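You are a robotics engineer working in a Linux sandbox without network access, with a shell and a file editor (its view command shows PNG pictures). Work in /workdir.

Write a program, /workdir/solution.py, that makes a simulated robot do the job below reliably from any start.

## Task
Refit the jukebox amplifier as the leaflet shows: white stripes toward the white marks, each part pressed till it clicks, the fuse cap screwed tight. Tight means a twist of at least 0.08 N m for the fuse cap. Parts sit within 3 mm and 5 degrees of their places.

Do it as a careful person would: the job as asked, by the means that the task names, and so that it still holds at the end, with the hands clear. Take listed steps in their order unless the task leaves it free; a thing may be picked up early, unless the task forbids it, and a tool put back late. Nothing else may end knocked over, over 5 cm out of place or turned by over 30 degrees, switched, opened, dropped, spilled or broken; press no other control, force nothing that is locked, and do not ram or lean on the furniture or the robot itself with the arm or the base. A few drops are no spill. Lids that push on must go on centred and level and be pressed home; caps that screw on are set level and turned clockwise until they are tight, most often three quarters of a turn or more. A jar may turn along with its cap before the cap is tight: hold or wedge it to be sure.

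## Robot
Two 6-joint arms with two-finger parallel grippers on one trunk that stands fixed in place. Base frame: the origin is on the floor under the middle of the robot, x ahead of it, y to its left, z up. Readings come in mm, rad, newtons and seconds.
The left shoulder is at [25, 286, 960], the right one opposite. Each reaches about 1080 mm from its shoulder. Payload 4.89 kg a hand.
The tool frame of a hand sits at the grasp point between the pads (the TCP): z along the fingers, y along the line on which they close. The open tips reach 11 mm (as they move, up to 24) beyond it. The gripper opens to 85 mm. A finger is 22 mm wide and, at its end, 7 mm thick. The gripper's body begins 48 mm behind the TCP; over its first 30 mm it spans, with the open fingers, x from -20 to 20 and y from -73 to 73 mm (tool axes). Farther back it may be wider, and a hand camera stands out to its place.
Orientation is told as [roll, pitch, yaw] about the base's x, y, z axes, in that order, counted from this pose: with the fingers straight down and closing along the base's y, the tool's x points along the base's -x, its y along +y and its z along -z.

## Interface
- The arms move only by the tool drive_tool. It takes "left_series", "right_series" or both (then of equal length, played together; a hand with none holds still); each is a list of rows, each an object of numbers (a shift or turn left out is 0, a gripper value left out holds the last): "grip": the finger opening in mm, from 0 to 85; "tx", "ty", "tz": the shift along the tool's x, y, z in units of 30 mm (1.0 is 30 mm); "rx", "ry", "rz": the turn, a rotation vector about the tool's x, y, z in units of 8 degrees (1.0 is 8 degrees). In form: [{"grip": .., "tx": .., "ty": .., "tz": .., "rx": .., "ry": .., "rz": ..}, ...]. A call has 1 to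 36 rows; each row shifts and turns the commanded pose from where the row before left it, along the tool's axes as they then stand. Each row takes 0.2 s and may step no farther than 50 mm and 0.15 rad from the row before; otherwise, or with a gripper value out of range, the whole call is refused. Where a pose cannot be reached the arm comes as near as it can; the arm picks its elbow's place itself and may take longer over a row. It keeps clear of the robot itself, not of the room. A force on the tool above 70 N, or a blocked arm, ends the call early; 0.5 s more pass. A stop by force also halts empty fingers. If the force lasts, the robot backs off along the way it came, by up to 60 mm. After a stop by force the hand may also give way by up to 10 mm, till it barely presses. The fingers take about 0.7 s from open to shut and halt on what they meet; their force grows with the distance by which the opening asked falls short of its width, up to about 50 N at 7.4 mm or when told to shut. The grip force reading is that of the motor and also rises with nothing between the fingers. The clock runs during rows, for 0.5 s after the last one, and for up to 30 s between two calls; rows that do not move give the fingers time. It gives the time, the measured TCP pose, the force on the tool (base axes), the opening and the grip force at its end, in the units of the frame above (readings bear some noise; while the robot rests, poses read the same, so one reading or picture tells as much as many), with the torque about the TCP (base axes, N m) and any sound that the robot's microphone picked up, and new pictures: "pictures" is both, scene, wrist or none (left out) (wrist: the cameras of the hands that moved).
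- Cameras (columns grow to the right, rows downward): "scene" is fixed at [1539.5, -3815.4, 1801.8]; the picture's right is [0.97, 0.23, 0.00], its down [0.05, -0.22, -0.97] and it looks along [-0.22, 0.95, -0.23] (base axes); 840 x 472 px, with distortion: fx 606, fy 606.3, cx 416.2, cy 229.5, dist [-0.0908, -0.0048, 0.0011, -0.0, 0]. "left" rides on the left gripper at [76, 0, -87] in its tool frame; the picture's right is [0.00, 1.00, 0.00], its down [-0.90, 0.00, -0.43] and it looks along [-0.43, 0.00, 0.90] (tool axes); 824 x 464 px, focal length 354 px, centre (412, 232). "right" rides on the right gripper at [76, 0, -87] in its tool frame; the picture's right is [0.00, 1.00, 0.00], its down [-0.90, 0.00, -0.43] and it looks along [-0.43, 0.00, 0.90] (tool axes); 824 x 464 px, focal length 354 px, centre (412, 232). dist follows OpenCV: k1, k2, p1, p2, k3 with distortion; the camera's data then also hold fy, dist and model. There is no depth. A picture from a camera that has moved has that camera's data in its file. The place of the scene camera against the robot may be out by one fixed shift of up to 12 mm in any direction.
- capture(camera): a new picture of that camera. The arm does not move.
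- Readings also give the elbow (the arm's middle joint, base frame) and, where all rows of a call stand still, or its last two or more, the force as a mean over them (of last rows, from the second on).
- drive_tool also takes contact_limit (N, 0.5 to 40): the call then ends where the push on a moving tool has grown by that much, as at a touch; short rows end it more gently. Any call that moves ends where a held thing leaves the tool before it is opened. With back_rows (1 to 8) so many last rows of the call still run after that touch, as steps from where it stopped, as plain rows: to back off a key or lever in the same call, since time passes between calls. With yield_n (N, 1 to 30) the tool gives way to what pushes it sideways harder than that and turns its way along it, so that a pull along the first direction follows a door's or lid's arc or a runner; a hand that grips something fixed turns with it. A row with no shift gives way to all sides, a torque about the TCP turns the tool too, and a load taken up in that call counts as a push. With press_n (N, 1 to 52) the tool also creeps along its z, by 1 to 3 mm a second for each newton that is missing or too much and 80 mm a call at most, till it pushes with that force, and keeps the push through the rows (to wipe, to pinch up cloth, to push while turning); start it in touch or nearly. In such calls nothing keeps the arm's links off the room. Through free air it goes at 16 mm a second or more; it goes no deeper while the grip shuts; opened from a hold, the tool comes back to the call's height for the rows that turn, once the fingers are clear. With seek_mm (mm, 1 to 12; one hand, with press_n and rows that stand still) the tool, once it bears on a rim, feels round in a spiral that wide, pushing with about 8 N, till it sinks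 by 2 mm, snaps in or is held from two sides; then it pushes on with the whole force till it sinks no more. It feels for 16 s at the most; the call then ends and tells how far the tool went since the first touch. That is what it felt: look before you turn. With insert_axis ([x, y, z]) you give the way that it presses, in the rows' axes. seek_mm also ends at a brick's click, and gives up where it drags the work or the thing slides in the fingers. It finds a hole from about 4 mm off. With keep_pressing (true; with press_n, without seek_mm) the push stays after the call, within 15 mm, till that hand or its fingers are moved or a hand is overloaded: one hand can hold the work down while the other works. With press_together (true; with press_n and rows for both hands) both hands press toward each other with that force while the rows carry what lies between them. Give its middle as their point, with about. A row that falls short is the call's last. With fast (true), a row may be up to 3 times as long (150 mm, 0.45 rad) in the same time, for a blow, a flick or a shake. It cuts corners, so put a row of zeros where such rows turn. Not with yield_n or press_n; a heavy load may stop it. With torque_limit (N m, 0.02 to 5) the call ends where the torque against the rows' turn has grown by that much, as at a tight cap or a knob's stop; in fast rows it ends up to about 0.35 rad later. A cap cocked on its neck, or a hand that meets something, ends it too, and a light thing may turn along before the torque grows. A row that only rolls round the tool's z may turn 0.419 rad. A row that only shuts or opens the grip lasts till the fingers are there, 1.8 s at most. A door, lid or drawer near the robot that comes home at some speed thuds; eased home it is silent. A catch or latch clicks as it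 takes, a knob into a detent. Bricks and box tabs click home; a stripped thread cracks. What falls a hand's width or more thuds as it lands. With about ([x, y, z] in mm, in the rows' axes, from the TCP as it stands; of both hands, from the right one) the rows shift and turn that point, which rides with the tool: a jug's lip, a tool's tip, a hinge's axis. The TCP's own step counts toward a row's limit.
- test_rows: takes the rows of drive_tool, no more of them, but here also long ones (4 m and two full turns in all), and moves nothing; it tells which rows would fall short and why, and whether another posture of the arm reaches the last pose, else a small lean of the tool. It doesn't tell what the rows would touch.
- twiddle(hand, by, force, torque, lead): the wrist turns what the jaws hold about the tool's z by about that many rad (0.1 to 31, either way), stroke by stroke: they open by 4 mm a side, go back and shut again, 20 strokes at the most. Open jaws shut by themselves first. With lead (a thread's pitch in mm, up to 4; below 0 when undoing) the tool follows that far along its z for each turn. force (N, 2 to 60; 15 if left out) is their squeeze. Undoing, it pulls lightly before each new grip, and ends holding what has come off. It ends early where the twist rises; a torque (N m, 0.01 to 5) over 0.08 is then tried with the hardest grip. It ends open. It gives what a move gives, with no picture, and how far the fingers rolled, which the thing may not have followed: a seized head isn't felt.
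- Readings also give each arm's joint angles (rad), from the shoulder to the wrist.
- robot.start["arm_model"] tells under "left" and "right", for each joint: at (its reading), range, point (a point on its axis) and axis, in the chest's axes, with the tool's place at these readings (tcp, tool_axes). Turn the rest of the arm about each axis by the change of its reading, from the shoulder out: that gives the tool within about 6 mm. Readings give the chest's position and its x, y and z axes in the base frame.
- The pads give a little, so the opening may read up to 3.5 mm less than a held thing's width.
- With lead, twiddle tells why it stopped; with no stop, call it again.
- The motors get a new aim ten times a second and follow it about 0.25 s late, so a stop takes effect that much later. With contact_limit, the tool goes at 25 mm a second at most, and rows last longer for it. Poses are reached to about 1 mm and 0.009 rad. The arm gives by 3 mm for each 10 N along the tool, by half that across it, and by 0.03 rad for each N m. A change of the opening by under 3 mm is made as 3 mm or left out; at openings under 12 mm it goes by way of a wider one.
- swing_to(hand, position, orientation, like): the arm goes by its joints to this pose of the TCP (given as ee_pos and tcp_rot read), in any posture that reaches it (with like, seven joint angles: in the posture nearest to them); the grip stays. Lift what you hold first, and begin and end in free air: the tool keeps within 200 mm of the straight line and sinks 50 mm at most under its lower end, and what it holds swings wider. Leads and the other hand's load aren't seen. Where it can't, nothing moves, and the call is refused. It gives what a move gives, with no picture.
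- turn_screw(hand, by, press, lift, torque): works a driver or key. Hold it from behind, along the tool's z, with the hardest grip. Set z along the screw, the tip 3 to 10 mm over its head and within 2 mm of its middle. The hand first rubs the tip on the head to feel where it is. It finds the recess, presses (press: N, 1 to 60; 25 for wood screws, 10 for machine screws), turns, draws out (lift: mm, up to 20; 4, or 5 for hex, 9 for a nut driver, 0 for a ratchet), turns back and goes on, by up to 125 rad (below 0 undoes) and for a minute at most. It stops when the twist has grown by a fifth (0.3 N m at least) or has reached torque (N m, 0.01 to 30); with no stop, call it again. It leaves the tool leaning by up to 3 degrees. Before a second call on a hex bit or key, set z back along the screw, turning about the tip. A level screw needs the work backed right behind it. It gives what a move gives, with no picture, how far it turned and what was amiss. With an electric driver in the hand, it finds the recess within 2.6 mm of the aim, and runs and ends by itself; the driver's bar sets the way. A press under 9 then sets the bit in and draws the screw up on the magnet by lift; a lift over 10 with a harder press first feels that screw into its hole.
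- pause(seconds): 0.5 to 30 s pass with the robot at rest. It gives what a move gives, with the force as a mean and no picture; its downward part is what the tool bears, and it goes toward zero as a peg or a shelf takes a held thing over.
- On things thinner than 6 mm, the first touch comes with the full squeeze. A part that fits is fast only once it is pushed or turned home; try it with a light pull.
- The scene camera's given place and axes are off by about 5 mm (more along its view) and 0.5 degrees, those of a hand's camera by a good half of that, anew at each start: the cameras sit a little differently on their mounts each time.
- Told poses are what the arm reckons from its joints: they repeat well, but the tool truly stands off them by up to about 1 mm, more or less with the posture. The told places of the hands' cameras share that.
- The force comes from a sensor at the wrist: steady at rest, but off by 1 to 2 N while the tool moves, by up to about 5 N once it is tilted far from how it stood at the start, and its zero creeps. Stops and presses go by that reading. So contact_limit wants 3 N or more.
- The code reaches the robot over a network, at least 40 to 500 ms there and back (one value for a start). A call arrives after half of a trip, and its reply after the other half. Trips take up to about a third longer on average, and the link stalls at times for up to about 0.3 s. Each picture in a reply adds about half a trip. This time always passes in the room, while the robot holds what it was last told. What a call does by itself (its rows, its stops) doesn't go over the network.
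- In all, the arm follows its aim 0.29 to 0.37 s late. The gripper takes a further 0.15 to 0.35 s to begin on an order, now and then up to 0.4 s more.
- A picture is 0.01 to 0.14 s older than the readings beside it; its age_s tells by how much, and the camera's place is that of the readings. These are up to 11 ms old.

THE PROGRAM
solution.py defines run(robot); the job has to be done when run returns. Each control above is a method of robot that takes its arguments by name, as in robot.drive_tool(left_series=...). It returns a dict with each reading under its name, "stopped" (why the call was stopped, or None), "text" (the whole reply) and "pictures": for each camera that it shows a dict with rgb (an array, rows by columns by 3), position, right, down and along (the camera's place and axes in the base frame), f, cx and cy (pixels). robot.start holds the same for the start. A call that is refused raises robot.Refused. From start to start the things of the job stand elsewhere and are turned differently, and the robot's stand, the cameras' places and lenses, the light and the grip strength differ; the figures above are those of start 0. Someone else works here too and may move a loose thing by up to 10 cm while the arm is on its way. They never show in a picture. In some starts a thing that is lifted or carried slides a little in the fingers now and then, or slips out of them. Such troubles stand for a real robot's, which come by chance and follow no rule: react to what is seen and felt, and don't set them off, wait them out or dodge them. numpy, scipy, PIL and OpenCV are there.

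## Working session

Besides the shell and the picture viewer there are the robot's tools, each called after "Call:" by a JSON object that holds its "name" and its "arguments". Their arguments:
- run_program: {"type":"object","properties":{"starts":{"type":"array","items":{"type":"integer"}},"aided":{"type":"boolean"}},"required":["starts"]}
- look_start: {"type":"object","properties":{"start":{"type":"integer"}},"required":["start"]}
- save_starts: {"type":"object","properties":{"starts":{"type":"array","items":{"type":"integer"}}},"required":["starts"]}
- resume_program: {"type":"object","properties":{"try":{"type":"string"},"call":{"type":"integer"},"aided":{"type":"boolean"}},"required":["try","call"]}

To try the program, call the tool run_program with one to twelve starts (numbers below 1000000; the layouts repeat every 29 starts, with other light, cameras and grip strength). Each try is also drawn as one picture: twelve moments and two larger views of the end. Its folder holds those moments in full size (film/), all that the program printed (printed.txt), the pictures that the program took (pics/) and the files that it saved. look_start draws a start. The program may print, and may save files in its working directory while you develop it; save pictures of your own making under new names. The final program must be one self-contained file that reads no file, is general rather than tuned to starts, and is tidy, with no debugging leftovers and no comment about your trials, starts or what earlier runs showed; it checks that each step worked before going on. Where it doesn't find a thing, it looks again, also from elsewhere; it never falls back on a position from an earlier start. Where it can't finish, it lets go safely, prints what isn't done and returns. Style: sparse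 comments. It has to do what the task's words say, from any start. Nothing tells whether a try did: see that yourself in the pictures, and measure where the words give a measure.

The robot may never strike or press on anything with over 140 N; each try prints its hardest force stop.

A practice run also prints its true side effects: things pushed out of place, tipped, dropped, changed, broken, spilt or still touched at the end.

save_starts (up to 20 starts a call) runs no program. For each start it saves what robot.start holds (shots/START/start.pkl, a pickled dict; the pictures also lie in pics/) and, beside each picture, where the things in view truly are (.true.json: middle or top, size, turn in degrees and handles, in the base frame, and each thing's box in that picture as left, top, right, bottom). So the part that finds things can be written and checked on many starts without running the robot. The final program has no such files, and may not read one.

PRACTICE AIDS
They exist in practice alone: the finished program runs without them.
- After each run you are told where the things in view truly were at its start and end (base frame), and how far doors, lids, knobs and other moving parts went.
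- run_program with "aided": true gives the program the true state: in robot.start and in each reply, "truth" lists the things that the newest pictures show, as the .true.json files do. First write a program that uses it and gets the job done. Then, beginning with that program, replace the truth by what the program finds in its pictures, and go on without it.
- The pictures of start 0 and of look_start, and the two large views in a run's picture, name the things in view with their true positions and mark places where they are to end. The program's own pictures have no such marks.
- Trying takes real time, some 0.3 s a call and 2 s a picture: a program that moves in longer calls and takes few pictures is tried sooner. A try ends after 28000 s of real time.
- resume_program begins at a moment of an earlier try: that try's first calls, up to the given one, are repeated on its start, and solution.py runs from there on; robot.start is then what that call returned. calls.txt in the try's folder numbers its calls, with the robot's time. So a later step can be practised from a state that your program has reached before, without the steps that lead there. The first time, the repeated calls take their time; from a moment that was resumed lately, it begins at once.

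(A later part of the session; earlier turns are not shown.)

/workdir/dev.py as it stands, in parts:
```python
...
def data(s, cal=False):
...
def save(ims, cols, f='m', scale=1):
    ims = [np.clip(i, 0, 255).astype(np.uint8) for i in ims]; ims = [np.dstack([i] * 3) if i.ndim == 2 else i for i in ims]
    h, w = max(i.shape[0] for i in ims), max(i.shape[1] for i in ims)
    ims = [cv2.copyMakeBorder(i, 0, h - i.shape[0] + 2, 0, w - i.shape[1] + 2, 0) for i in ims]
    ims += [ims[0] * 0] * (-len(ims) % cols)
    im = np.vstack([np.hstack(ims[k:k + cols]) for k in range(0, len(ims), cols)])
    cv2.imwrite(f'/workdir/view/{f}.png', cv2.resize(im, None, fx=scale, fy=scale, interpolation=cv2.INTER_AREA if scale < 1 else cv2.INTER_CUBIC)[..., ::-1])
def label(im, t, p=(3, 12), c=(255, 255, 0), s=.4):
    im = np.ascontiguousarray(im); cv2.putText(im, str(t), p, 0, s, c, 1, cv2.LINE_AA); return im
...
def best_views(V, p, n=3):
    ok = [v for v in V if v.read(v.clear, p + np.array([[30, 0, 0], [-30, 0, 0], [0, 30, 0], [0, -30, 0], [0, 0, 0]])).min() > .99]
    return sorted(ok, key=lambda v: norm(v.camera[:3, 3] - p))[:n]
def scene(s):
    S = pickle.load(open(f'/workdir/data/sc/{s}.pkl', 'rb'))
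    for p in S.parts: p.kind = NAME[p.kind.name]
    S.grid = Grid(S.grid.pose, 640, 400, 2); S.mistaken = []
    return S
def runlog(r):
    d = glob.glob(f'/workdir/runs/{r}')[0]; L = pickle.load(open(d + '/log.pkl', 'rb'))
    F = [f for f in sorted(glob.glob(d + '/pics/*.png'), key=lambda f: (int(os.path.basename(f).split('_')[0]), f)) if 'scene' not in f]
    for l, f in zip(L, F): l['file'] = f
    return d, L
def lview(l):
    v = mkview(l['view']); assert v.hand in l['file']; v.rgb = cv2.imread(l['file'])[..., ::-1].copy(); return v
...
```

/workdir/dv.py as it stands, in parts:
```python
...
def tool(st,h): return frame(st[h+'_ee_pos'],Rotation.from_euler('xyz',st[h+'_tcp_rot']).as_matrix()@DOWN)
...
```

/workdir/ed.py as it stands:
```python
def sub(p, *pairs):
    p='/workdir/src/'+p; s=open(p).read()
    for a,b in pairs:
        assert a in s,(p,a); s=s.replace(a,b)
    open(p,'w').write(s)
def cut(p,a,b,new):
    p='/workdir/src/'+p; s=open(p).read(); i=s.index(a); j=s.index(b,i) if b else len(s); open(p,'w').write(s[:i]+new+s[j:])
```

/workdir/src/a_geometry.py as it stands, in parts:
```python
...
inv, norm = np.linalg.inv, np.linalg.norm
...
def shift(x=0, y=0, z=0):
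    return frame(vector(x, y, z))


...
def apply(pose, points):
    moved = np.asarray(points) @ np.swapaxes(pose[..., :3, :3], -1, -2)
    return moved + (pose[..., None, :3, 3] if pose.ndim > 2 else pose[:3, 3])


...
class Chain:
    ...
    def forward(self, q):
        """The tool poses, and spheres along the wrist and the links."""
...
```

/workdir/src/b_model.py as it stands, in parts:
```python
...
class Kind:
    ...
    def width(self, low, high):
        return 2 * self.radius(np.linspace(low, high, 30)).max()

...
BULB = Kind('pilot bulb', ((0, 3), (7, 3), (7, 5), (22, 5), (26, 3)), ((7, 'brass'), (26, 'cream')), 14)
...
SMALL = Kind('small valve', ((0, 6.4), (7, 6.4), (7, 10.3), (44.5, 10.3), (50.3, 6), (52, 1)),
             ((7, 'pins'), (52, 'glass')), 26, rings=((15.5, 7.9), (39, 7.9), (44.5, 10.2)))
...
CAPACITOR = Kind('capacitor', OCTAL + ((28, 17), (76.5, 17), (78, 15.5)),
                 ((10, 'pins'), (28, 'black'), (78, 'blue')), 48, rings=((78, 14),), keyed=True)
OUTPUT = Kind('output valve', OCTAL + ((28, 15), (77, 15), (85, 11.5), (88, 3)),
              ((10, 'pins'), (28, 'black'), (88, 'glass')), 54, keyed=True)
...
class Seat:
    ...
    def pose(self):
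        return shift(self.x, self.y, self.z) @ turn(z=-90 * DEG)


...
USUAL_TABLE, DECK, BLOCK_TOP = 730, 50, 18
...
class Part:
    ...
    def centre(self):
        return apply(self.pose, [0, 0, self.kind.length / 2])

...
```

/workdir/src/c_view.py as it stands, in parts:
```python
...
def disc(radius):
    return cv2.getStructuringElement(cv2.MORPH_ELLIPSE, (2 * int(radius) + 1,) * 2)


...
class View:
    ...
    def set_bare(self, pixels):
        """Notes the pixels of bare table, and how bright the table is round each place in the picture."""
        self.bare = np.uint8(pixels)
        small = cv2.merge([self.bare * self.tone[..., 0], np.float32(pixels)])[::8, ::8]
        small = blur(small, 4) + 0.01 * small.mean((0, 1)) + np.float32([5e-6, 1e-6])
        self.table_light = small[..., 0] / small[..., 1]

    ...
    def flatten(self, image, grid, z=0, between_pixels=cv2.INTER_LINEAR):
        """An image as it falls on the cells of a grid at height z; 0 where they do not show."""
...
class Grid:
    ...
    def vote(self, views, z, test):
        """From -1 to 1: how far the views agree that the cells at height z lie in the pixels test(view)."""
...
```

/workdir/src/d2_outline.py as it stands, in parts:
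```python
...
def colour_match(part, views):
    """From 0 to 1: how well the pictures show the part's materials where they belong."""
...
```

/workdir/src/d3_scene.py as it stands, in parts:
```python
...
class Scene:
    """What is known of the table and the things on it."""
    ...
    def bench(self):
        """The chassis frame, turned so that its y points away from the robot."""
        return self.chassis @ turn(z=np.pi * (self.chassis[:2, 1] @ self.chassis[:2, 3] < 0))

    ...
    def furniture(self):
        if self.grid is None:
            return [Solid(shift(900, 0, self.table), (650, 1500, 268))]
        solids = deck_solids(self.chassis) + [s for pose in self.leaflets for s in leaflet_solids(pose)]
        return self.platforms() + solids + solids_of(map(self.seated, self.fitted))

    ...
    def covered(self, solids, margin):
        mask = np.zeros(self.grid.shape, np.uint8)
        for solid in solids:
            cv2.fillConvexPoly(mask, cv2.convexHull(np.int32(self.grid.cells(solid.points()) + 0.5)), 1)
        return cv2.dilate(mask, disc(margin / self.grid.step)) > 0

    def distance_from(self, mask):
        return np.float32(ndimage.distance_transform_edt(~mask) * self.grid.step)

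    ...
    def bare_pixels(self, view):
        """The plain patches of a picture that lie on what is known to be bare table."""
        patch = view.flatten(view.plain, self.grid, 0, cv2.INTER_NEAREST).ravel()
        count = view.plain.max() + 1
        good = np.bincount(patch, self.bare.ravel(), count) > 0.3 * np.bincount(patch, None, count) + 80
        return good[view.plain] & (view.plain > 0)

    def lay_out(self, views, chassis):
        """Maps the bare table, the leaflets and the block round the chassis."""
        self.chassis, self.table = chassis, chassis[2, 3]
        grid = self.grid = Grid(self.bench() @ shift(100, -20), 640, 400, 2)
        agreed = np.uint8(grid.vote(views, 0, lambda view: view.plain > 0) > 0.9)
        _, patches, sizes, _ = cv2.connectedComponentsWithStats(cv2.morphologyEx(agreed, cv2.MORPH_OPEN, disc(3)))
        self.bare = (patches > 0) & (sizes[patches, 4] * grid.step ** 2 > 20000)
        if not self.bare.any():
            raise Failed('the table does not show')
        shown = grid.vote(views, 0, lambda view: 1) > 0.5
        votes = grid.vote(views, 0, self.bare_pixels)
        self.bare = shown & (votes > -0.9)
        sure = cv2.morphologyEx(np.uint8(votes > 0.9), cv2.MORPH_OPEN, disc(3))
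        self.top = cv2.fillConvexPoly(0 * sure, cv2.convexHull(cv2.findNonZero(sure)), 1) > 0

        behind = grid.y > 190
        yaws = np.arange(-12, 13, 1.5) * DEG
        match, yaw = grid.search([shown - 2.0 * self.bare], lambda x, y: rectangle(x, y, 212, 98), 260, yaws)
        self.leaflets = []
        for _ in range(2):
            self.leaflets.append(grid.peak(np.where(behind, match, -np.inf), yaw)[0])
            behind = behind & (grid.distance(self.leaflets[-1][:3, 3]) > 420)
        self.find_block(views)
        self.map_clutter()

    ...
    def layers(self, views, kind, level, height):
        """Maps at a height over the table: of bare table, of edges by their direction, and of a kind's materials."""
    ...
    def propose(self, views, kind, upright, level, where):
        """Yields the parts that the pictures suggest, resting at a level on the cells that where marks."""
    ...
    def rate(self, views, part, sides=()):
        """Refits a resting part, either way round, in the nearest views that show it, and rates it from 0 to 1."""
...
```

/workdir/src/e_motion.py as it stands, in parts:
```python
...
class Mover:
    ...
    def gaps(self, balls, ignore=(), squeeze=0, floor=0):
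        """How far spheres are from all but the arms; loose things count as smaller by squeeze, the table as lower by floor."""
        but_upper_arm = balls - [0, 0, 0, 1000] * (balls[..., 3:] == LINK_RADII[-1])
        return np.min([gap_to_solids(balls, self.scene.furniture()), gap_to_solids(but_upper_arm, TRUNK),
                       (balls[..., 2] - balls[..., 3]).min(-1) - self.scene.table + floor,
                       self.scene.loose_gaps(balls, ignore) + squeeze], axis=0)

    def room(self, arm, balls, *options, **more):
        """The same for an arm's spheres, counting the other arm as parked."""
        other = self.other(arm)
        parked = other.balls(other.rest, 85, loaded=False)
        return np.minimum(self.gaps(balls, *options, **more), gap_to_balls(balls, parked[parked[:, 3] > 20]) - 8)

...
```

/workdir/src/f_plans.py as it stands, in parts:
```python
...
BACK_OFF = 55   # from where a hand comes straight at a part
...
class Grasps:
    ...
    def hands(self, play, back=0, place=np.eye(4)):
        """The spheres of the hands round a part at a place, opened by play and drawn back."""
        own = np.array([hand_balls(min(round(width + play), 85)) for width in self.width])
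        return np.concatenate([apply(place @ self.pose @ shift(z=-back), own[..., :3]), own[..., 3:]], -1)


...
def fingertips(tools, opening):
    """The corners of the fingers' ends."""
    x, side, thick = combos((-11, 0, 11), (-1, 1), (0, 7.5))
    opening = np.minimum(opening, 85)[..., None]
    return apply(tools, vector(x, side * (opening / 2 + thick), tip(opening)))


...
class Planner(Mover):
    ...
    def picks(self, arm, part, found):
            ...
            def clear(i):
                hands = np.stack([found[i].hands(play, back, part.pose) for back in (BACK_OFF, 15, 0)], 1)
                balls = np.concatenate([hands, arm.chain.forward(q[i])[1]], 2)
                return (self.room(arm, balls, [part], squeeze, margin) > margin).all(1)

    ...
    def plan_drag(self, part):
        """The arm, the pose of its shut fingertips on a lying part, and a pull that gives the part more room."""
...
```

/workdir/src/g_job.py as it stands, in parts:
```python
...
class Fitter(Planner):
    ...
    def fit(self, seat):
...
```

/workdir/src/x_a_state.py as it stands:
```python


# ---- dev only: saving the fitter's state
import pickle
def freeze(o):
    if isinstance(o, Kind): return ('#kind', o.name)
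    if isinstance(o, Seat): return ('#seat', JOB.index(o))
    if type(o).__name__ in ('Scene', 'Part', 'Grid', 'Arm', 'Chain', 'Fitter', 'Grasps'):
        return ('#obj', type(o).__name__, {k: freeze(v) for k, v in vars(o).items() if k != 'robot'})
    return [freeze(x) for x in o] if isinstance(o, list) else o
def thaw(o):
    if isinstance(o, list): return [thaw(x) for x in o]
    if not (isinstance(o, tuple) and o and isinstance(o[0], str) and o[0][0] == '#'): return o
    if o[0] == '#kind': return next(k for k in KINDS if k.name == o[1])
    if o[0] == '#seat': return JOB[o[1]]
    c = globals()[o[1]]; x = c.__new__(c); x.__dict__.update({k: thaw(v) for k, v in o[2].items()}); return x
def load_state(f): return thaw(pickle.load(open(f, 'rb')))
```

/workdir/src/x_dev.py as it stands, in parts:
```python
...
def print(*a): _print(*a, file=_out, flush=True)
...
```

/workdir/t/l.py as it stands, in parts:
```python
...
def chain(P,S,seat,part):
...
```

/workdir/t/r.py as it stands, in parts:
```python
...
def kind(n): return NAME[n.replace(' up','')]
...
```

```bash
cd /workdir && cat > t/s.py <<'E'
from dev import *
ims=[]
for r,n,st in (('034_start3',563,'state_0554_fit'),('034_start24',696,'state_0511_fit'),('034_start14',83,None)):
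    d,L=runlog(r)
    l=[l for l in L if l['n']<=n][-1]; v=lview(l); print(r,l['n'],l['tag'],v.hand, v.tool.round(2))
    im=v.rgb.copy()
    if st:
        f=load_state(d+'/'+st+'.pkl')[0]; print('block',f.scene.block)
    for t in l['truth']:
        if 'block' in t['name'] or norm(np.array(t['centre'])[:2]-v.tool[:2,3])<200: print('  ',t['name'],t['centre'],t.get('size'),t.get('yaw'),t.get('tilt'))
    ims.append(im)
save(ims,1)
E
./py t/s.py
```

```text
034_start3 563 ('fit',) right [[  0.34  -0.88   0.33 983.6 ]
 [ -0.94  -0.32   0.11 -93.  ]
 [  0.01  -0.34  -0.94 812.9 ]
 [  0.     0.     0.     1.  ]]
block [[   0.7     0.71    0.    874.94]
 [  -0.71    0.7     0.   -119.97]
 [   0.      0.      1.    730.12]
 [   0.      0.      0.      1.  ]]
   capacitor [1015.0, -108.0, 747.0] [34.0, 34.0, 78.0] 20.0 90
   tall valve [923.0, -282.0, 753.0] [42.0, 42.0, 106.0] -177.0 99
   output valve [934.0, 39.0, 746.0] [33.0, 32.0, 88.0] 59.0 91
   valve block [875.0, -119.0, 739.0] [185.0, 170.0, 18.0] -45.0 0
   window wheel [1068.0, -212.0, 741.0] [108.0, 105.0, 22.0] 15.0 0
   round dog treat [963.0, -283.0, 736.0] [21.0, 20.0, 12.0] -45.0 0
034_start24 696 ('fit',) right [[  0.42  -0.85   0.31 977.8 ]
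 [ -0.91  -0.39   0.16 -95.9 ]
 [ -0.01  -0.35  -0.94 812.7 ]
 [  0.     0.     0.     1.  ]]
block [[   0.71    0.71    0.    910.3 ]
 [  -0.71    0.71    0.   -154.87]
 [   0.      0.      1.    729.71]
 [   0.      0.      0.      1.  ]]
   small valve [1010.0, -101.0, 740.0] [21.0, 21.0, 52.0] 24.0 90
   valve block [911.0, -154.0, 739.0] [185.0, 170.0, 18.0] -45.0 0
   window wheel [1103.0, -247.0, 741.0] [108.0, 105.0, 22.0] 15.0 0
034_start14 83 ('fit',) right [[   0.77   -0.63    0.    762.3 ]
 [  -0.63   -0.77    0.   -220.7 ]
 [  -0.     -0.     -1.    811.6 ]
 [   0.      0.      0.      1.  ]]
   cartridge fuse [793.0, -194.0, 750.0] [6.0, 6.0, 32.0] -45.0 0
   valve shield [621.0, -123.0, 744.0] [28.0, 27.0, 60.0] -112.0 90
   capacitor [786.0, -312.0, 747.0] [34.0, 34.0, 78.0] -130.0 90
   tall valve [918.0, -147.0, 791.0] [42.0, 42.0, 106.0] -75.0 0
   output valve [672.0, -214.0, 746.0] [33.0, 32.0, 88.0] -176.0 91
   pilot bulb [770.0, -228.0, 735.0] [10.0, 10.0, 26.0] 140.0 90
   valve block [875.0, -190.0, 739.0] [185.0, 170.0, 18.0] -45.0 0
```

View /workdir/view/m.png

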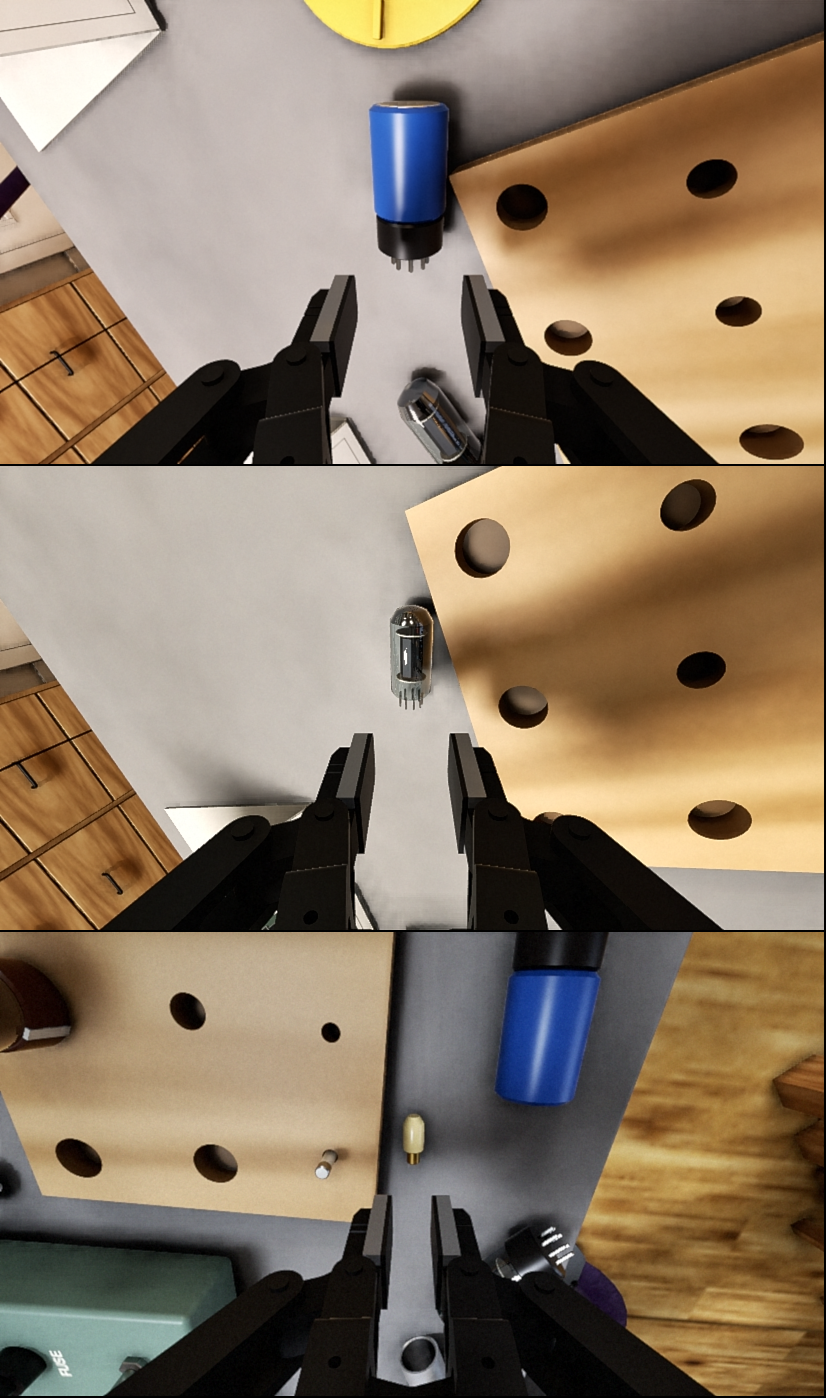

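```bash
cd /workdir && sed -n 128,158p runs/034_start24/trace.txt | cut -c1-170; cat > t/s.py <<'E'
from dev import *
f=load_state(glob.glob('runs/034_start14/state*fit.pkl')[0])[0]; print(f.scene.block,[(p.kind.name,p.centre.round()) for p in f.scene.parts])
d,L=runlog('034_start14'); V=[lview(l) for l in L if l['tag'][:1] in ((),('find_chassis',)) and l['n']<=41]
print(len(V))
for v in V: v.mount=[a for a in f.arms if a.name==v.hand][0].mount
S=f.scene; g=S.grid
W=g.vote(V[:10],BLOCK_TOP,wooden)
rgb=0;w=1e-3
for v in V[:10]:
    c=v.flatten(v.clear,g,BLOCK_TOP); rgb=rgb+v.flatten(np.float32(v.rgb),g,BLOCK_TOP)*c[...,None]; w=w+c[...,None]
save([(rgb/w)[::-1],(W[::-1]+1)*127,S.bare[::-1]*255],1)
E
./py t/s.py
```

```text
    fit_held 0.56 moved [-0.1  0.  -1.5] err [-0.3  1.1  0.6] tilt 68/69 yaw 133/-35.0
 inspect #487-498 1s left w 20.5 foot [ 1.   0.1 56.1] axis [ -0.6  -0.  -57.3]
    sockets [-0.4  0.7] err [0.1 0.5 1.7] tilt 0/1 yaw 141/-34.0
   #503 l {'contact_limit': 3.5} z 844.3 F [1.9, -1.1, 0.3] w 20.5    the force on the tool changed by as much as 
 lower #499-503 0s z 3.4 F [ 1.9 -1.1  0.3]
   #506 l {} z 843.1 F [-3.5, -1.8, 25.0] w 20.5 snap  None
 push #504-509 0s z 2.2 F [ 3.8 -2.7  6.4]
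fit #462-511 4s ===== small valve
 locate #512-520 1s 0.42 err [ 0.7 -1.5  0.3] tilt 93/90 yaw 115/24.0
 plan_pick #521-520 0s 
 drag #521-525 0s 
 take_stock #526-545 18s table 729.7, 8 parts [('valve shield', 645), ('valve shield', 5), ('valve shield', 6)]
 locate #546-549 1s 0.42 err [ 0.8 -1.2  0.2] tilt 94/90 yaw 115/24.0
 plan_pick #550-549 0s 
 drag #550-554 0s 
 take_stock #555-574 18s table 729.7, 8 parts [('valve shield', 5), ('valve shield', 7), ('valve shield', 8)]
 locate #575-578 1s 0.45 err [ 1.  -1.8 -0.6] tilt 92/90 yaw 115/24.0
 plan_pick #579-578 0s 
 drag #579-583 0s 
 take_stock #584-601 19s table 729.7, 8 parts [('valve shield', 5), ('valve shield', 6), ('valve shield', 644)]
 locate #602-605 1s 0.43 err [ 0.1 -1.6  0.5] tilt 93/90 yaw 114/24.0
 plan_pick #606-605 0s 
 drag #606-610 0s 
 take_stock #611-635 19s table 729.7, 8 parts [('valve shield', 5), ('valve shield', 8), ('valve shield', 7)]
 locate #636-639 1s 0.43 err [ 0.7 -2.3 -0.7] tilt 91/90 yaw 115/24.0
 plan_pick #640-639 0s 
   #642 r {'contact_limit': 3} z 772.9 F [2.1, 0.3, 0.8] w 0.0    the force on the tool changed by as much as 
 drag #640-645 0s 
 take_stock #646-665 20s table 729.7, 8 parts [('valve shield', 5), ('valve shield', 651), ('valve shield', 7)]
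small valve: it cannot be picked up
 take_stock #667-684 19s table 729.7, 8 parts [('valve shield', 6), ('valve shield', 8)]
[[   0.71    0.7     0.    875.66]
 [  -0.7     0.71    0.   -188.75]
 [   0.      0.      1.    730.21]
 [   0.      0.      0.      1.  ]] [('lamp cover', array([417., 102., 741.])), ('valve shield', array([529.,  37., 743.])), ('volume knob', array([494., 133., 740.])), ('fuse cap', array([593., -17., 743.])), ('tall valve', array([ 919., -146.,  792.])), ('valve shield', array([ 622., -123.,  744.])), ('output valve', array([930., -22., 746.])), ('small valve', array([1033., -170.,  740.])), ('valve shield', array([609., 324., 744.])), ('small valve', array([ 966., -110.,  740.])), ('fuse', array([ 793., -194.,  750.]))]
20
```

View /workdir/view/m.png

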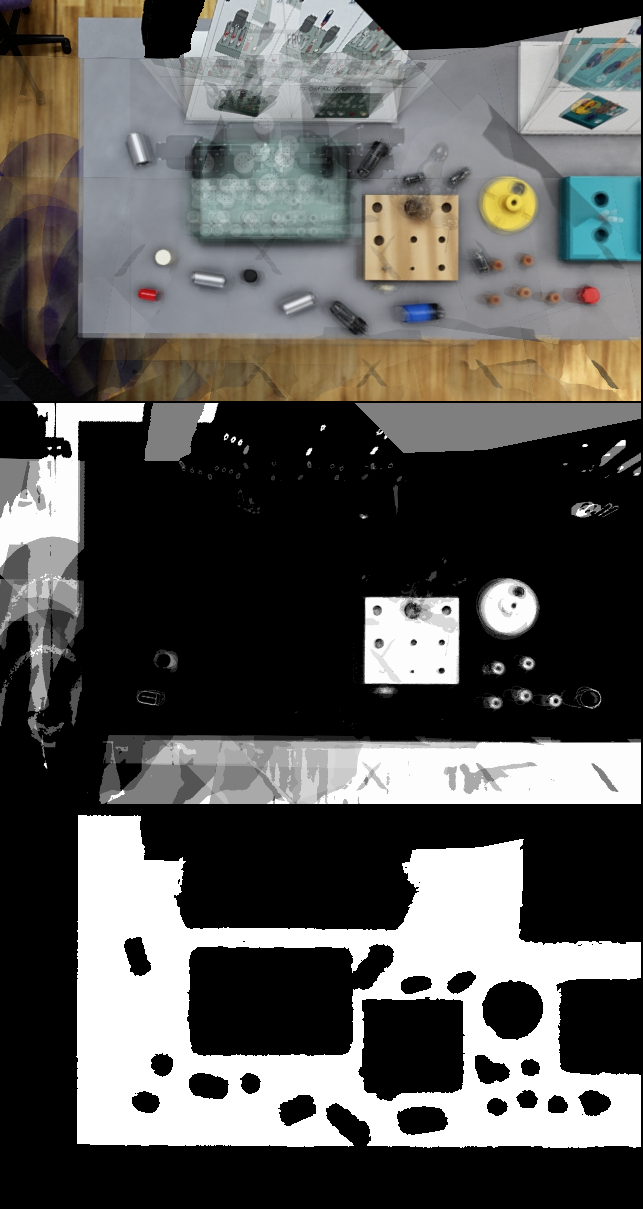

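```bash
cd /workdir && cat t/d.py; cat > t/s.py <<'E'
from dev import *
f=load_state(glob.glob('runs/034_start14/state*fit.pkl')[0])[0]
d,L=runlog('034_start14'); L=[l for l in L if l['n']<=41]; V=[lview(l) for l in L][:10]
print([(a.name,a.cast,a.mount) for a in f.arms]); print([v.hand for v in V])
for v in V: v.mount=[a for a in f.arms if a.name==v.hand][0].mount
S=f.scene; g=S.grid
for v in V: v.set_bare(S.bare_pixels(v))
table = (S.distance_from(S.top) < 20) & ~S.bare & ~S.covered(S.furniture(), 4)
ims=[]
for kind in (CAPACITOR,BULB,OUTPUT,SMALL):
    for p in S.propose(V,kind,False,0,table): print(kind.name,p.centre, S.rate(V,p), colour_match(p,best_views(V,p.centre)))
save([np.hstack([v.rgb, np.dstack([v.bare*255]*3)]) for v in V[6:10]],1,scale=.6)
E
./py t/s.py
```

```text
from dev import *
GT=pickle.load(open('data/gt.pkl','rb'))
class R: pass
def planner(s):
    r=R(); r.start=pickle.load(open(f'shots/{s}/start.pkl','rb')); S=scene(s)
    S.table=730; S.chassis[2,3]=730; S.grid.pose[2,3]=730; S.block[2,3]=730
    S.parts=[Part(NAME[g[0]],g[2]) for g in GT[s]]; S.top|=S.bare; S.map_clutter()
    for p,g in zip(S.parts,GT[s]): p.pose[2,3]+=g[4]['centre'][2]-p.centre[2]
    return Planner(r,S),S
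def desc(g):
    z=g.pose[:3,2]; return 'p%3.0f s%3.0f w%2.0f'%(np.arccos(-z[2])/DEG, apply(g.pose,[0,0,tip(g.width)])[2], g.width)
if __name__=='__main__':
  for s in map(int,sys.argv[1:]):
    P,S=planner(s); out=[]
    for seat in JOB:
        t0=time.time(); sb={a:P.seatable(a,seat) for a in P.arms}; t1=time.time()
        part=min([p for p in S.parts if p.kind is seat.kind],key=lambda p:p.centre[0]); o=P.plan_pick(part,sb); t2=time.time()
        for k in range(3):
            if o is None or o[0]>10:
                try: a,tl,pull=P.plan_drag(part)
                except Failed: print('nodrag'); break
                part.pose=frame(pull)@part.pose; o=P.plan_pick(part,sb); print(s,seat.kind.name,'drag',a.name,pull,np.arccos(-tl[2,2])/DEG,o and o[0])
        line='%d %-12s %s'%(s,seat.kind.name,[len(v)//24 for v in sb.values()])
        S.remove(part)
        if o is None: print(line,'NO PICK',part.centre); S.fitted.append(seat); continue
        c,arm,g,play=o; line+=' %s c%.1f %s play%d'%(arm.name[0],c,desc(g),play)
        arm.q=arm.chain.joints(shift(z=LIFT)@part.pose@g.pose); arm.load=Part(part.kind,inv(g.pose)); arm.held_width=arm.opening=g.width
        for k in range(3):
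            if P.seating(arm,seat) is not None: line+=' seat'; break
            ot=P.other(arm); h=P.plan_hand_over(arm,sb[ot]) if len(sb[ot]) else None
            if h is None and len(sb[arm]): f=grasps(part.kind,'foot',(45,60,75,90)); h=P.plan_hand_over(arm,f[f.cost<f.cost.min()+1.5].rolled(circle(8)))
            if h is None: line+=' RELAY %s'%(P.plan_put_down(arm) is not None); break
            line+=' > %s z%.0f'%(desc(h[1]),h[0][2,3]-730); ot.q=ot.chain.joints(h[0]@arm.load.pose@h[1].pose); ot.load=Part(part.kind,inv(h[1].pose)); ot.held_width=ot.opening=h[1].width; arm.load=None; arm=ot
        t3=time.time()
        try: a,b=P.plan_showing(arm); line+=' show z%.0f'%(a[2,3]-730)
        except Failed: line+=' NOSHOW'
        arm.load=None; S.fitted.append(seat)
        if len(sys.argv)==2 or 'RELAY' in line or 'NOSHOW' in line or c>4.5: print(line,' t %.1f %.1f %.1f %.1f'%(t1-t0,t2-t1,t3-t2,time.time()-t3))
[('left', array([ 0.  , -0.04,  0.05], dtype=float32), array([ 0.15, -1.07,  0.64,  0.  , -0.  ,  0.01])), ('right', array([ 0.  , -0.01,  0.03], dtype=float32), array([-0.28,  0.04, -7.18, -0.  ,  0.  , -0.01]))]
['left', 'right', 'left', 'left', 'left', 'right', 'right', 'right', 'right', 'right']
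capacitor [928.5  -24.41 747.21] 0.06994793775570335 0.03724660231769755
capacitor [529.37  32.81 747.21] 0.05925568890685861 0.02261922572771454
pilot bulb [622.46 337.38 735.21] 0.25584221743037905 0.49264210571086886
pilot bulb [525.06  45.51 735.21] 0.30996125870882646 0.37888800487632174
pilot bulb [539.31  25.79 735.21] 0.29682728123862157 0.38970405060740926
output valve [931.31 -21.56 746.21] 0.4847882667071775 0.7634770215762838
output valve [278.26 177.1  746.21] 0.28232323672219484 0.522112399511903
output valve [897.4  -27.41 746.21] 0.23699242294530393 0.7134519179895249
output valve [322.77  54.31 746.21] 0.195427076948086 0.4387860360126938
small valve [1033.95 -170.91  740.51] 0.6114206563156098 0.8262073067501556
small valve [ 964.32 -110.48  740.51] 0.4397300195560657 0.7701102437708754
small valve [914.37 -27.31 740.51] 0.392062687163617 0.7692874616023296
small valve [515.21  35.56 740.51] 0.23383738400850596 0.6426701587511228
small valve [944.09 -31.39 740.51] 0.21018604874869012 0.669227184398449
```

View /workdir/view/m.png

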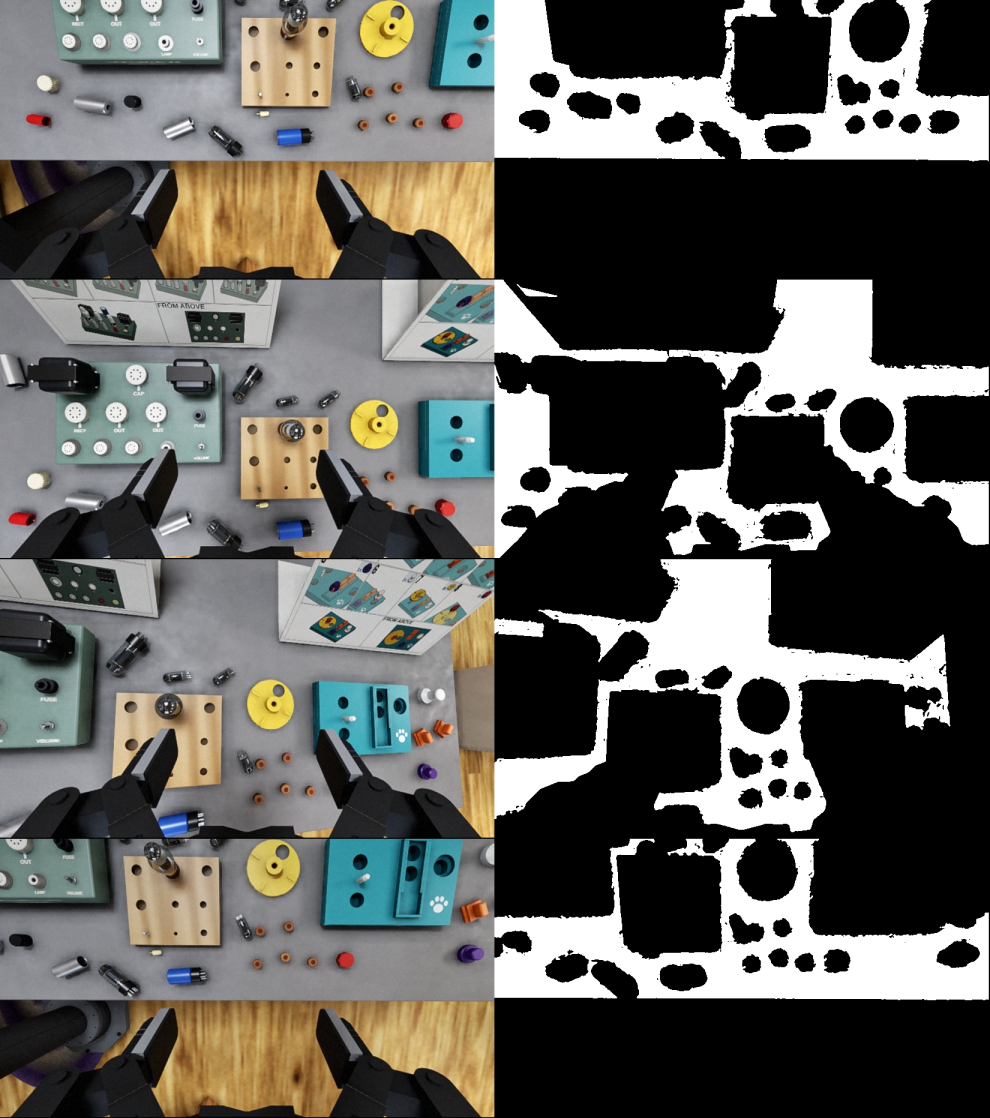

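```bash
cd /workdir && cat > t/s.py <<'E'
from dev import *
f=load_state(glob.glob('runs/034_start14/state*fit.pkl')[0])[0]
d,L=runlog('034_start14'); L=[l for l in L if l['n']<=41]; V=[lview(l) for l in L][:10]
for v in V: v.mount=[a for a in f.arms if a.name==v.hand][0].mount
S=f.scene; g=S.grid
for v in V: v.set_bare(S.bare_pixels(v))
table = (S.distance_from(S.top) < 20) & ~S.bare & ~S.covered(S.furniture(), 4)
Ls=S.layers(V,CAPACITOR,0,17); print([inv(S.bench())@p for p in S.leaflets])
save([x[::-1]*255 for x in (table,S.top,S.covered(S.furniture(),4),Ls[0],Ls[-1],S.bare)],2,scale=.7)
E
./py t/s.py
```

```text
[array([[  1.  ,   0.03,   0.  ,  54.  ],
       [ -0.03,   1.  ,   0.  , 234.  ],
       [  0.  ,   0.  ,   1.  ,   0.  ],
       [  0.  ,   0.  ,   0.  ,   1.  ]]), array([[  1.  ,   0.03,   0.  , 714.  ],
       [ -0.03,   1.  ,   0.  , 204.  ],
       [  0.  ,   0.  ,   1.  ,   0.  ],
       [  0.  ,   0.  ,   0.  ,   1.  ]])]
```

View /workdir/view/m.png

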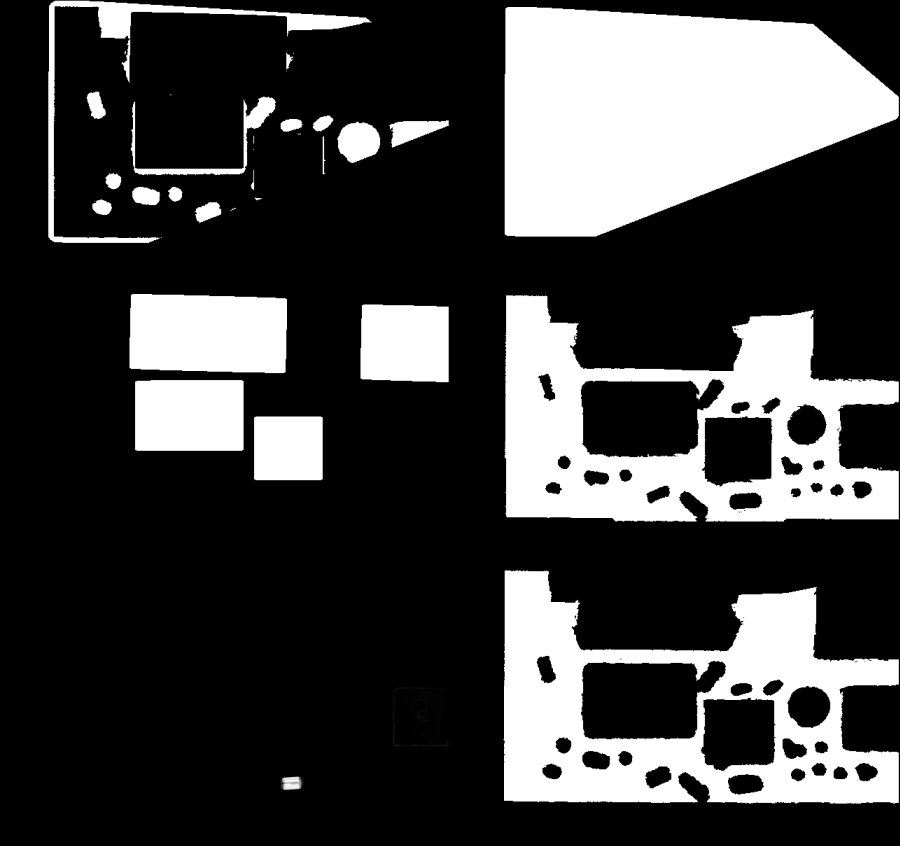

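```bash
cd /workdir && python - <<'E'
from ed import *
sub('d3_scene.py',("""        shown = grid.vote(views, 0, lambda view: 1) > 0.5
        votes = grid.vote(views, 0, self.bare_pixels)
        self.bare = shown & (votes > -0.9)
        sure = cv2.morphologyEx(np.uint8(votes > 0.9), cv2.MORPH_OPEN, disc(3))
""","""        shown = grid.vote(views, 0, lambda view: 1) > 0.5
        self.bare = shown & (grid.vote(views, 0, self.bare_pixels) > -0.9)
        sure = cv2.morphologyEx(agreed & self.bare, cv2.MORPH_OPEN, disc(3))
"""))
E
cat > t/s.py <<'E'
from dev import *
ims=[]
def show(S,name):
    im=np.dstack([S.top*120+S.bare*135,S.bare*255,S.bare*255]).astype(np.uint8)[::-1]
    ims.append(label(cv2.resize(im,None,fx=.33,fy=.33,interpolation=cv2.INTER_AREA),name))
for s in range(29):
    V,T,C=data(s,True); V=[v for t,v in V if t!='calib']; S=Scene(); S.lay_out(V,C); show(S,s)
for r in sorted(glob.glob('runs/03[34]*')):
    f=load_state(sorted(glob.glob(r+'/state*fit.pkl'))[0])[0]
    d,L=runlog(os.path.basename(r)); V=[lview(l) for l in L[:10]]
    for v in V: v.mount=[a for a in f.arms if a.name==v.hand][0].mount
    f.scene.lay_out(V,f.scene.chassis); show(f.scene,r[5:])
save(ims,6)
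E
time ./py t/s.py
```

```text
real	1m19.066s
user	1m21.751s
sys	0m1.582s
```

View /workdir/view/m.png

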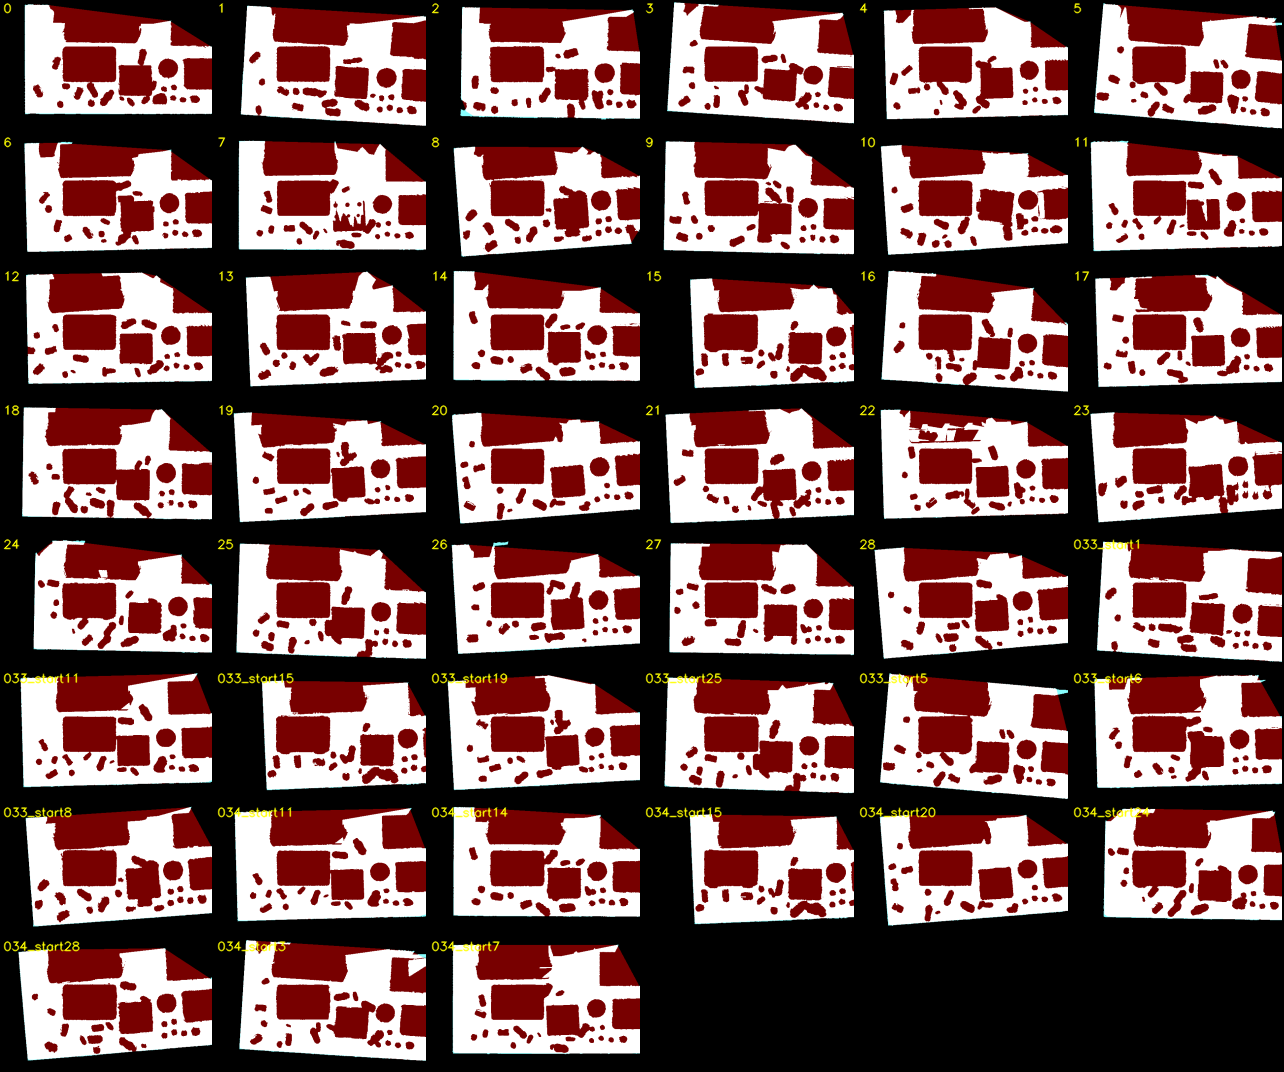

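```bash
cd /workdir && python - <<'E'
from ed import *
sub('f_plans.py',("""                hands = np.stack([found[i].hands(play, back, part.pose) for back in (BACK_OFF, 15, 0)], 1)
                balls = np.concatenate([hands, arm.chain.forward(q[i])[1]], 2)
""","""                hands = np.stack([found[i].hands(play, back, part.pose) for back in np.linspace(BACK_OFF, 0, 12)], 1)
                balls = np.concatenate([hands, arm.chain.forward(np.linspace(q[i, 0], q[i, 2], 12, axis=1))[1]], 2)
"""))
E
(./py t/d.py $(seq 0 14) > /tmp/d1.txt 2>&1 &  ./py t/d.py $(seq 15 28) > /tmp/d2.txt 2>&1; wait); cat /tmp/d1.txt /tmp/d2.txt | cut -c1-150
```

```text
Still running in the background as job /tmp/bash_jobs.1000/2dd6005dbbec (pid 22037).
```

```bash
cat /tmp/bash_jobs.1000/2dd6005dbbec/rc 2>/dev/null; ps aux | grep t/d.py | head -3; cat /tmp/d1.txt /tmp/d2.txt | cut -c1-150
```

```text
0
agent    22266  0.0  0.0   4320  2668 ?        S    00:58   0:00 grep t/d.py
1 small valve  [52, 52] r c7.0 p 90 s 45 w21 play16 > p135 s 16 w21 z66 > p  0 s 32 w21 z135 seat show z154  t 0.6 26.8 0.7 0.3
2 pilot bulb   [26, 26] l c9.0 p105 s 19 w10 play8 RELAY True show z151  t 0.3 1.9 0.4 0.2
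3 small valve  [52, 52] l c5.8 p 90 s 34 w21 play16 > p120 s 13 w21 z106 > p  0 s 28 w21 z123 seat show z143  t 0.7 13.7 0.8 0.3
4 small valve  [52, 24] r c4.7 p105 s 14 w21 play5 > p  0 s 30 w21 z107 seat show z122  t 0.3 17.1 0.3 0.3
5 small valve  [52, 24] r c9.1 p 90 s 26 w52 play16 > p 16 s 31 w21 z86 seat show z155  t 0.4 0.2 0.5 0.2
6 small valve  [52, 52] r c4.7 p 75 s 14 w21 play16 > p  0 s 32 w21 z65 seat show z165  t 0.8 10.2 0.3 0.4
6 capacitor    [104, 0] r c7.3 p 16 s 53 w34 play16 RELAY True show z141  t 0.9 0.1 0.8 0.3
7 capacitor    [104, 104] r c5.9 p 90 s 36 w34 play5 > p  0 s 51 w34 z74 seat show z148  t 1.9 68.7 0.2 0.5
8 small valve  [52, 52] r c8.1 p105 s 32 w21 play5 > p120 s  6 w21 z78 > p  0 s 31 w21 z77 seat show z134  t 0.9 2.2 1.2 0.4
9 pilot bulb   [26, 26] r c4.9 p 75 s  2 w10 play16 > p  0 s 18 w10 z139 seat show z124  t 0.4 5.3 0.4 0.3
10 small valve  [52, 52] r c7.2 p 90 s 26 w52 play16 > p 90 s 14 w21 z103 > p  0 s 28 w21 z68 seat show z122  t 0.9 3.4 1.1 0.3
10 small valve  [52, 52] r c5.4 p 90 s  3 w21 play5 > p  0 s 27 w21 z78 seat show z125  t 0.9 3.0 0.3 0.5
13 small valve  [52, 52] r c5.8 p 90 s 36 w21 play16 > p120 s 14 w21 z72 > p  0 s 30 w21 z145 seat show z179  t 0.8 0.6 0.8 0.5
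14 small valve  [52, 52] r c5.9 p 90 s 35 w21 play16 > p105 s 10 w21 z104 > p  0 s 28 w21 z97 seat show z132  t 0.6 0.7 0.8 0.5
14 small valve drag right [ 8.71 13.42  0.  ] 45.00000000000001 9.222023287350664
14 small valve  [52, 52] r c9.2 p 60 s 37 w21 play16 > p105 s 12 w21 z101 > p  0 s 29 w21 z153 seat show z163  t 0.8 80.4 49.6 0.4
14 small valve  [52, 52] r c7.8 p 60 s  4 w21 play16 > p  0 s 31 w21 z49 seat show z168  t 0.8 12.9 0.3 0.5
19 pilot bulb   [26, 26] r c6.3 p120 s 19 w10 play16 RELAY True show z149  t 0.3 0.2 0.5 0.3
19 small valve drag right [ 15.3  -50.22   0.  ] 0.0 0.5556076306705713
20 small valve  [24, 52] r c6.1 p 90 s 38 w21 play16 > p120 s 14 w21 z73 > p  0 s 27 w21 z75 seat show z126  t 0.5 0.9 0.6 0.4
22 small valve  [52, 52] r c4.9 p105 s 12 w21 play5 > p  0 s 31 w21 z88 seat show z127  t 0.8 44.8 0.2 0.3
23 pilot bulb drag left [-8.9  13.29  0.  ] 9.999999999999975 5.751767766321805
23 pilot bulb   [26, 26] r c5.8 p 90 s -0 w10 play5 > p  0 s 16 w10 z108 seat show z143  t 0.4 0.2 3.4 0.3
23 small valve  [52, 52] r c8.6 p 90 s 26 w52 play16 > p 16 s 31 w21 z102 seat show z129  t 0.9 1.0 0.6 0.4
23 capacitor    [104, 31] r c5.1 p 90 s 50 w34 play16 > p  0 s 55 w34 z104 seat show z136  t 0.9 7.3 0.3 0.3
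24 small valve drag right [-5.5  52.21  0.  ] 29.99999999999999 7.238389420755311
24 small valve  [52, 24] r c7.2 p 90 s 26 w52 play16 > p 90 s 14 w21 z125 > p 16 s 33 w21 z81 seat show z123  t 0.4 0.2 4.4 0.3
27 small valve  [52, 52] r c5.1 p 75 s 15 w21 play16 > p  0 s 35 w21 z77 seat show z122  t 0.7 1.8 0.3 0.3
27 small valve  [52, 52] r c5.6 p 90 s 31 w21 play16 > p105 s 10 w21 z107 > p  0 s 27 w21 z113 seat show z153  t 0.9 0.8 1.0 0.3
28 small valve  [52, 52] r c7.9 p105 s 43 w21 play8 > p120 s 14 w21 z99 > p  0 s 27 w21 z140 seat show z125  t 0.9 0.8 0.9 0.4
```

```bash
cd /workdir && python - <<'E'
from ed import *
sub('f_plans.py',("""                hands = np.stack([found[i].hands(play, back, part.pose) for back in np.linspace(BACK_OFF, 0, 12)], 1)
                balls = np.concatenate([hands, arm.chain.forward(np.linspace(q[i, 0], q[i, 2], 12, axis=1))[1]], 2)
                return (self.room(arm, balls, [part], squeeze, margin) > margin).all(1)

            tips = fingertips(part.pose @ found.pose, found.width + play)
            free = self.gaps(np.pad(tips, ((0, 0), (0, 0), (0, 1))), [part], squeeze, margin) > margin
""","""                hands = np.stack([found[i].hands(play, back, part.pose) for back in (BACK_OFF, 15, 0)], 1)
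                balls = np.concatenate([hands, arm.chain.forward(q[i])[1]], 2)
                return (self.room(arm, balls, [part], squeeze, margin) > margin).all(1)

            free = np.ones(len(found), bool)
            for back in range(0, 40, 3):
                if free.any():
                    tips = fingertips(part.pose @ found.pose[free] @ shift(z=-back), found.width[free] + play)
                    free[free] = self.gaps(np.pad(tips, ((0, 0), (0, 0), (0, 1))), [part], squeeze, margin) > margin
"""))
E
cat > t/s.py <<'E'
from dev import *
d,L=runlog('034_start24')
last=None
for l in L:
    if 510<l['n']<700:
        for t in l['truth']:
            if 'small' in t['name'] and t['centre'][2]<760 and (t['centre'],t['yaw'])!=last: last=(t['centre'],t['yaw']); print(l['n'],last)
f=load_state(d+'/state_0511_fit.pkl')[0]
l=[l for l in L if l['n']>521][0]; p=[p for p in f.scene.parts if p.kind is SMALL][0]; p.pose=[q for q in l['parts'] if q[0]=='small valve'][0][1]
a,tool,pull=f.plan_drag(p); print(a.name,tool,pull,p.pose); print(apply(inv(p.pose),fingertips(tool,np.zeros(1))[0]))
print(fingertips(tool,np.zeros(1))[0])
E
./py t/s.py; grep -nE "^ *(52[0-9]|64[0-5])\b" runs/034_start24/calls.txt | cut -c1-250
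```

```text
517 ([1014.0, -114.0, 740.0], 24.0)
586 ([1014.0, -113.0, 740.0], 24.0)
651 ([1010.0, -101.0, 740.0], 24.0)
right [[   0.43   -0.78    0.45 1009.5 ]
 [  -0.9    -0.37    0.21 -117.94]
 [  -0.     -0.5    -0.87  775.53]
 [   0.      0.      0.      1.  ]] [-6.8  52.06  0.  ] [[  -0.02    0.9     0.43 1003.66]
 [   0.05    0.43   -0.9   -91.99]
 [  -1.      0.     -0.05  741.58]
 [   0.      0.      0.      1.  ]]
[[-13.48   6.5   14.3 ]
 [-17.22  12.99  14.11]
 [-13.48   6.5   14.3 ]
 [ -9.73   0.    14.49]
 [-14.03   6.5   25.29]
 [-17.78  12.99  25.1 ]
 [-14.03   6.5   25.29]
 [-10.29   0.    25.48]
 [-14.59   6.5   36.28]
 [-18.33  12.99  36.09]
 [-14.59   6.5   36.28]
 [-10.84   0.    36.47]]
[[1015.91 -102.77  754.31]
 [1021.79 -100.01  758.06]
 [1015.91 -102.77  754.31]
 [1010.03 -105.54  750.56]
 [1020.59 -112.73  754.31]
 [1026.47 -109.96  758.06]
 [1020.59 -112.73  754.31]
 [1014.71 -115.49  750.56]
 [1025.27 -122.68  754.31]
 [1031.15 -119.92  758.06]
 [1025.27 -122.68  754.31]
 [1019.39 -125.44  750.56]]
520:520 1405.8 s capture
521:521 1409.2 s drive_tool
522:522 1416.9 s drive_tool
523:523 1420.6 s drive_tool
524:524 1425.2 s drive_tool
525:525 1428.1 s drive_tool
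526:526 1431.4 s drive_tool
527:527 1432.7 s drive_tool
528:528 1438.6 s drive_tool
529:529 1440.5 s drive_tool
640:640 1766.3 s drive_tool
641:641 1774.0 s drive_tool
642:642 1777.7 s drive_tool
643:643 1779.0 s drive_tool
644:644 1783.6 s drive_tool
645:645 1786.5 s drive_tool
```

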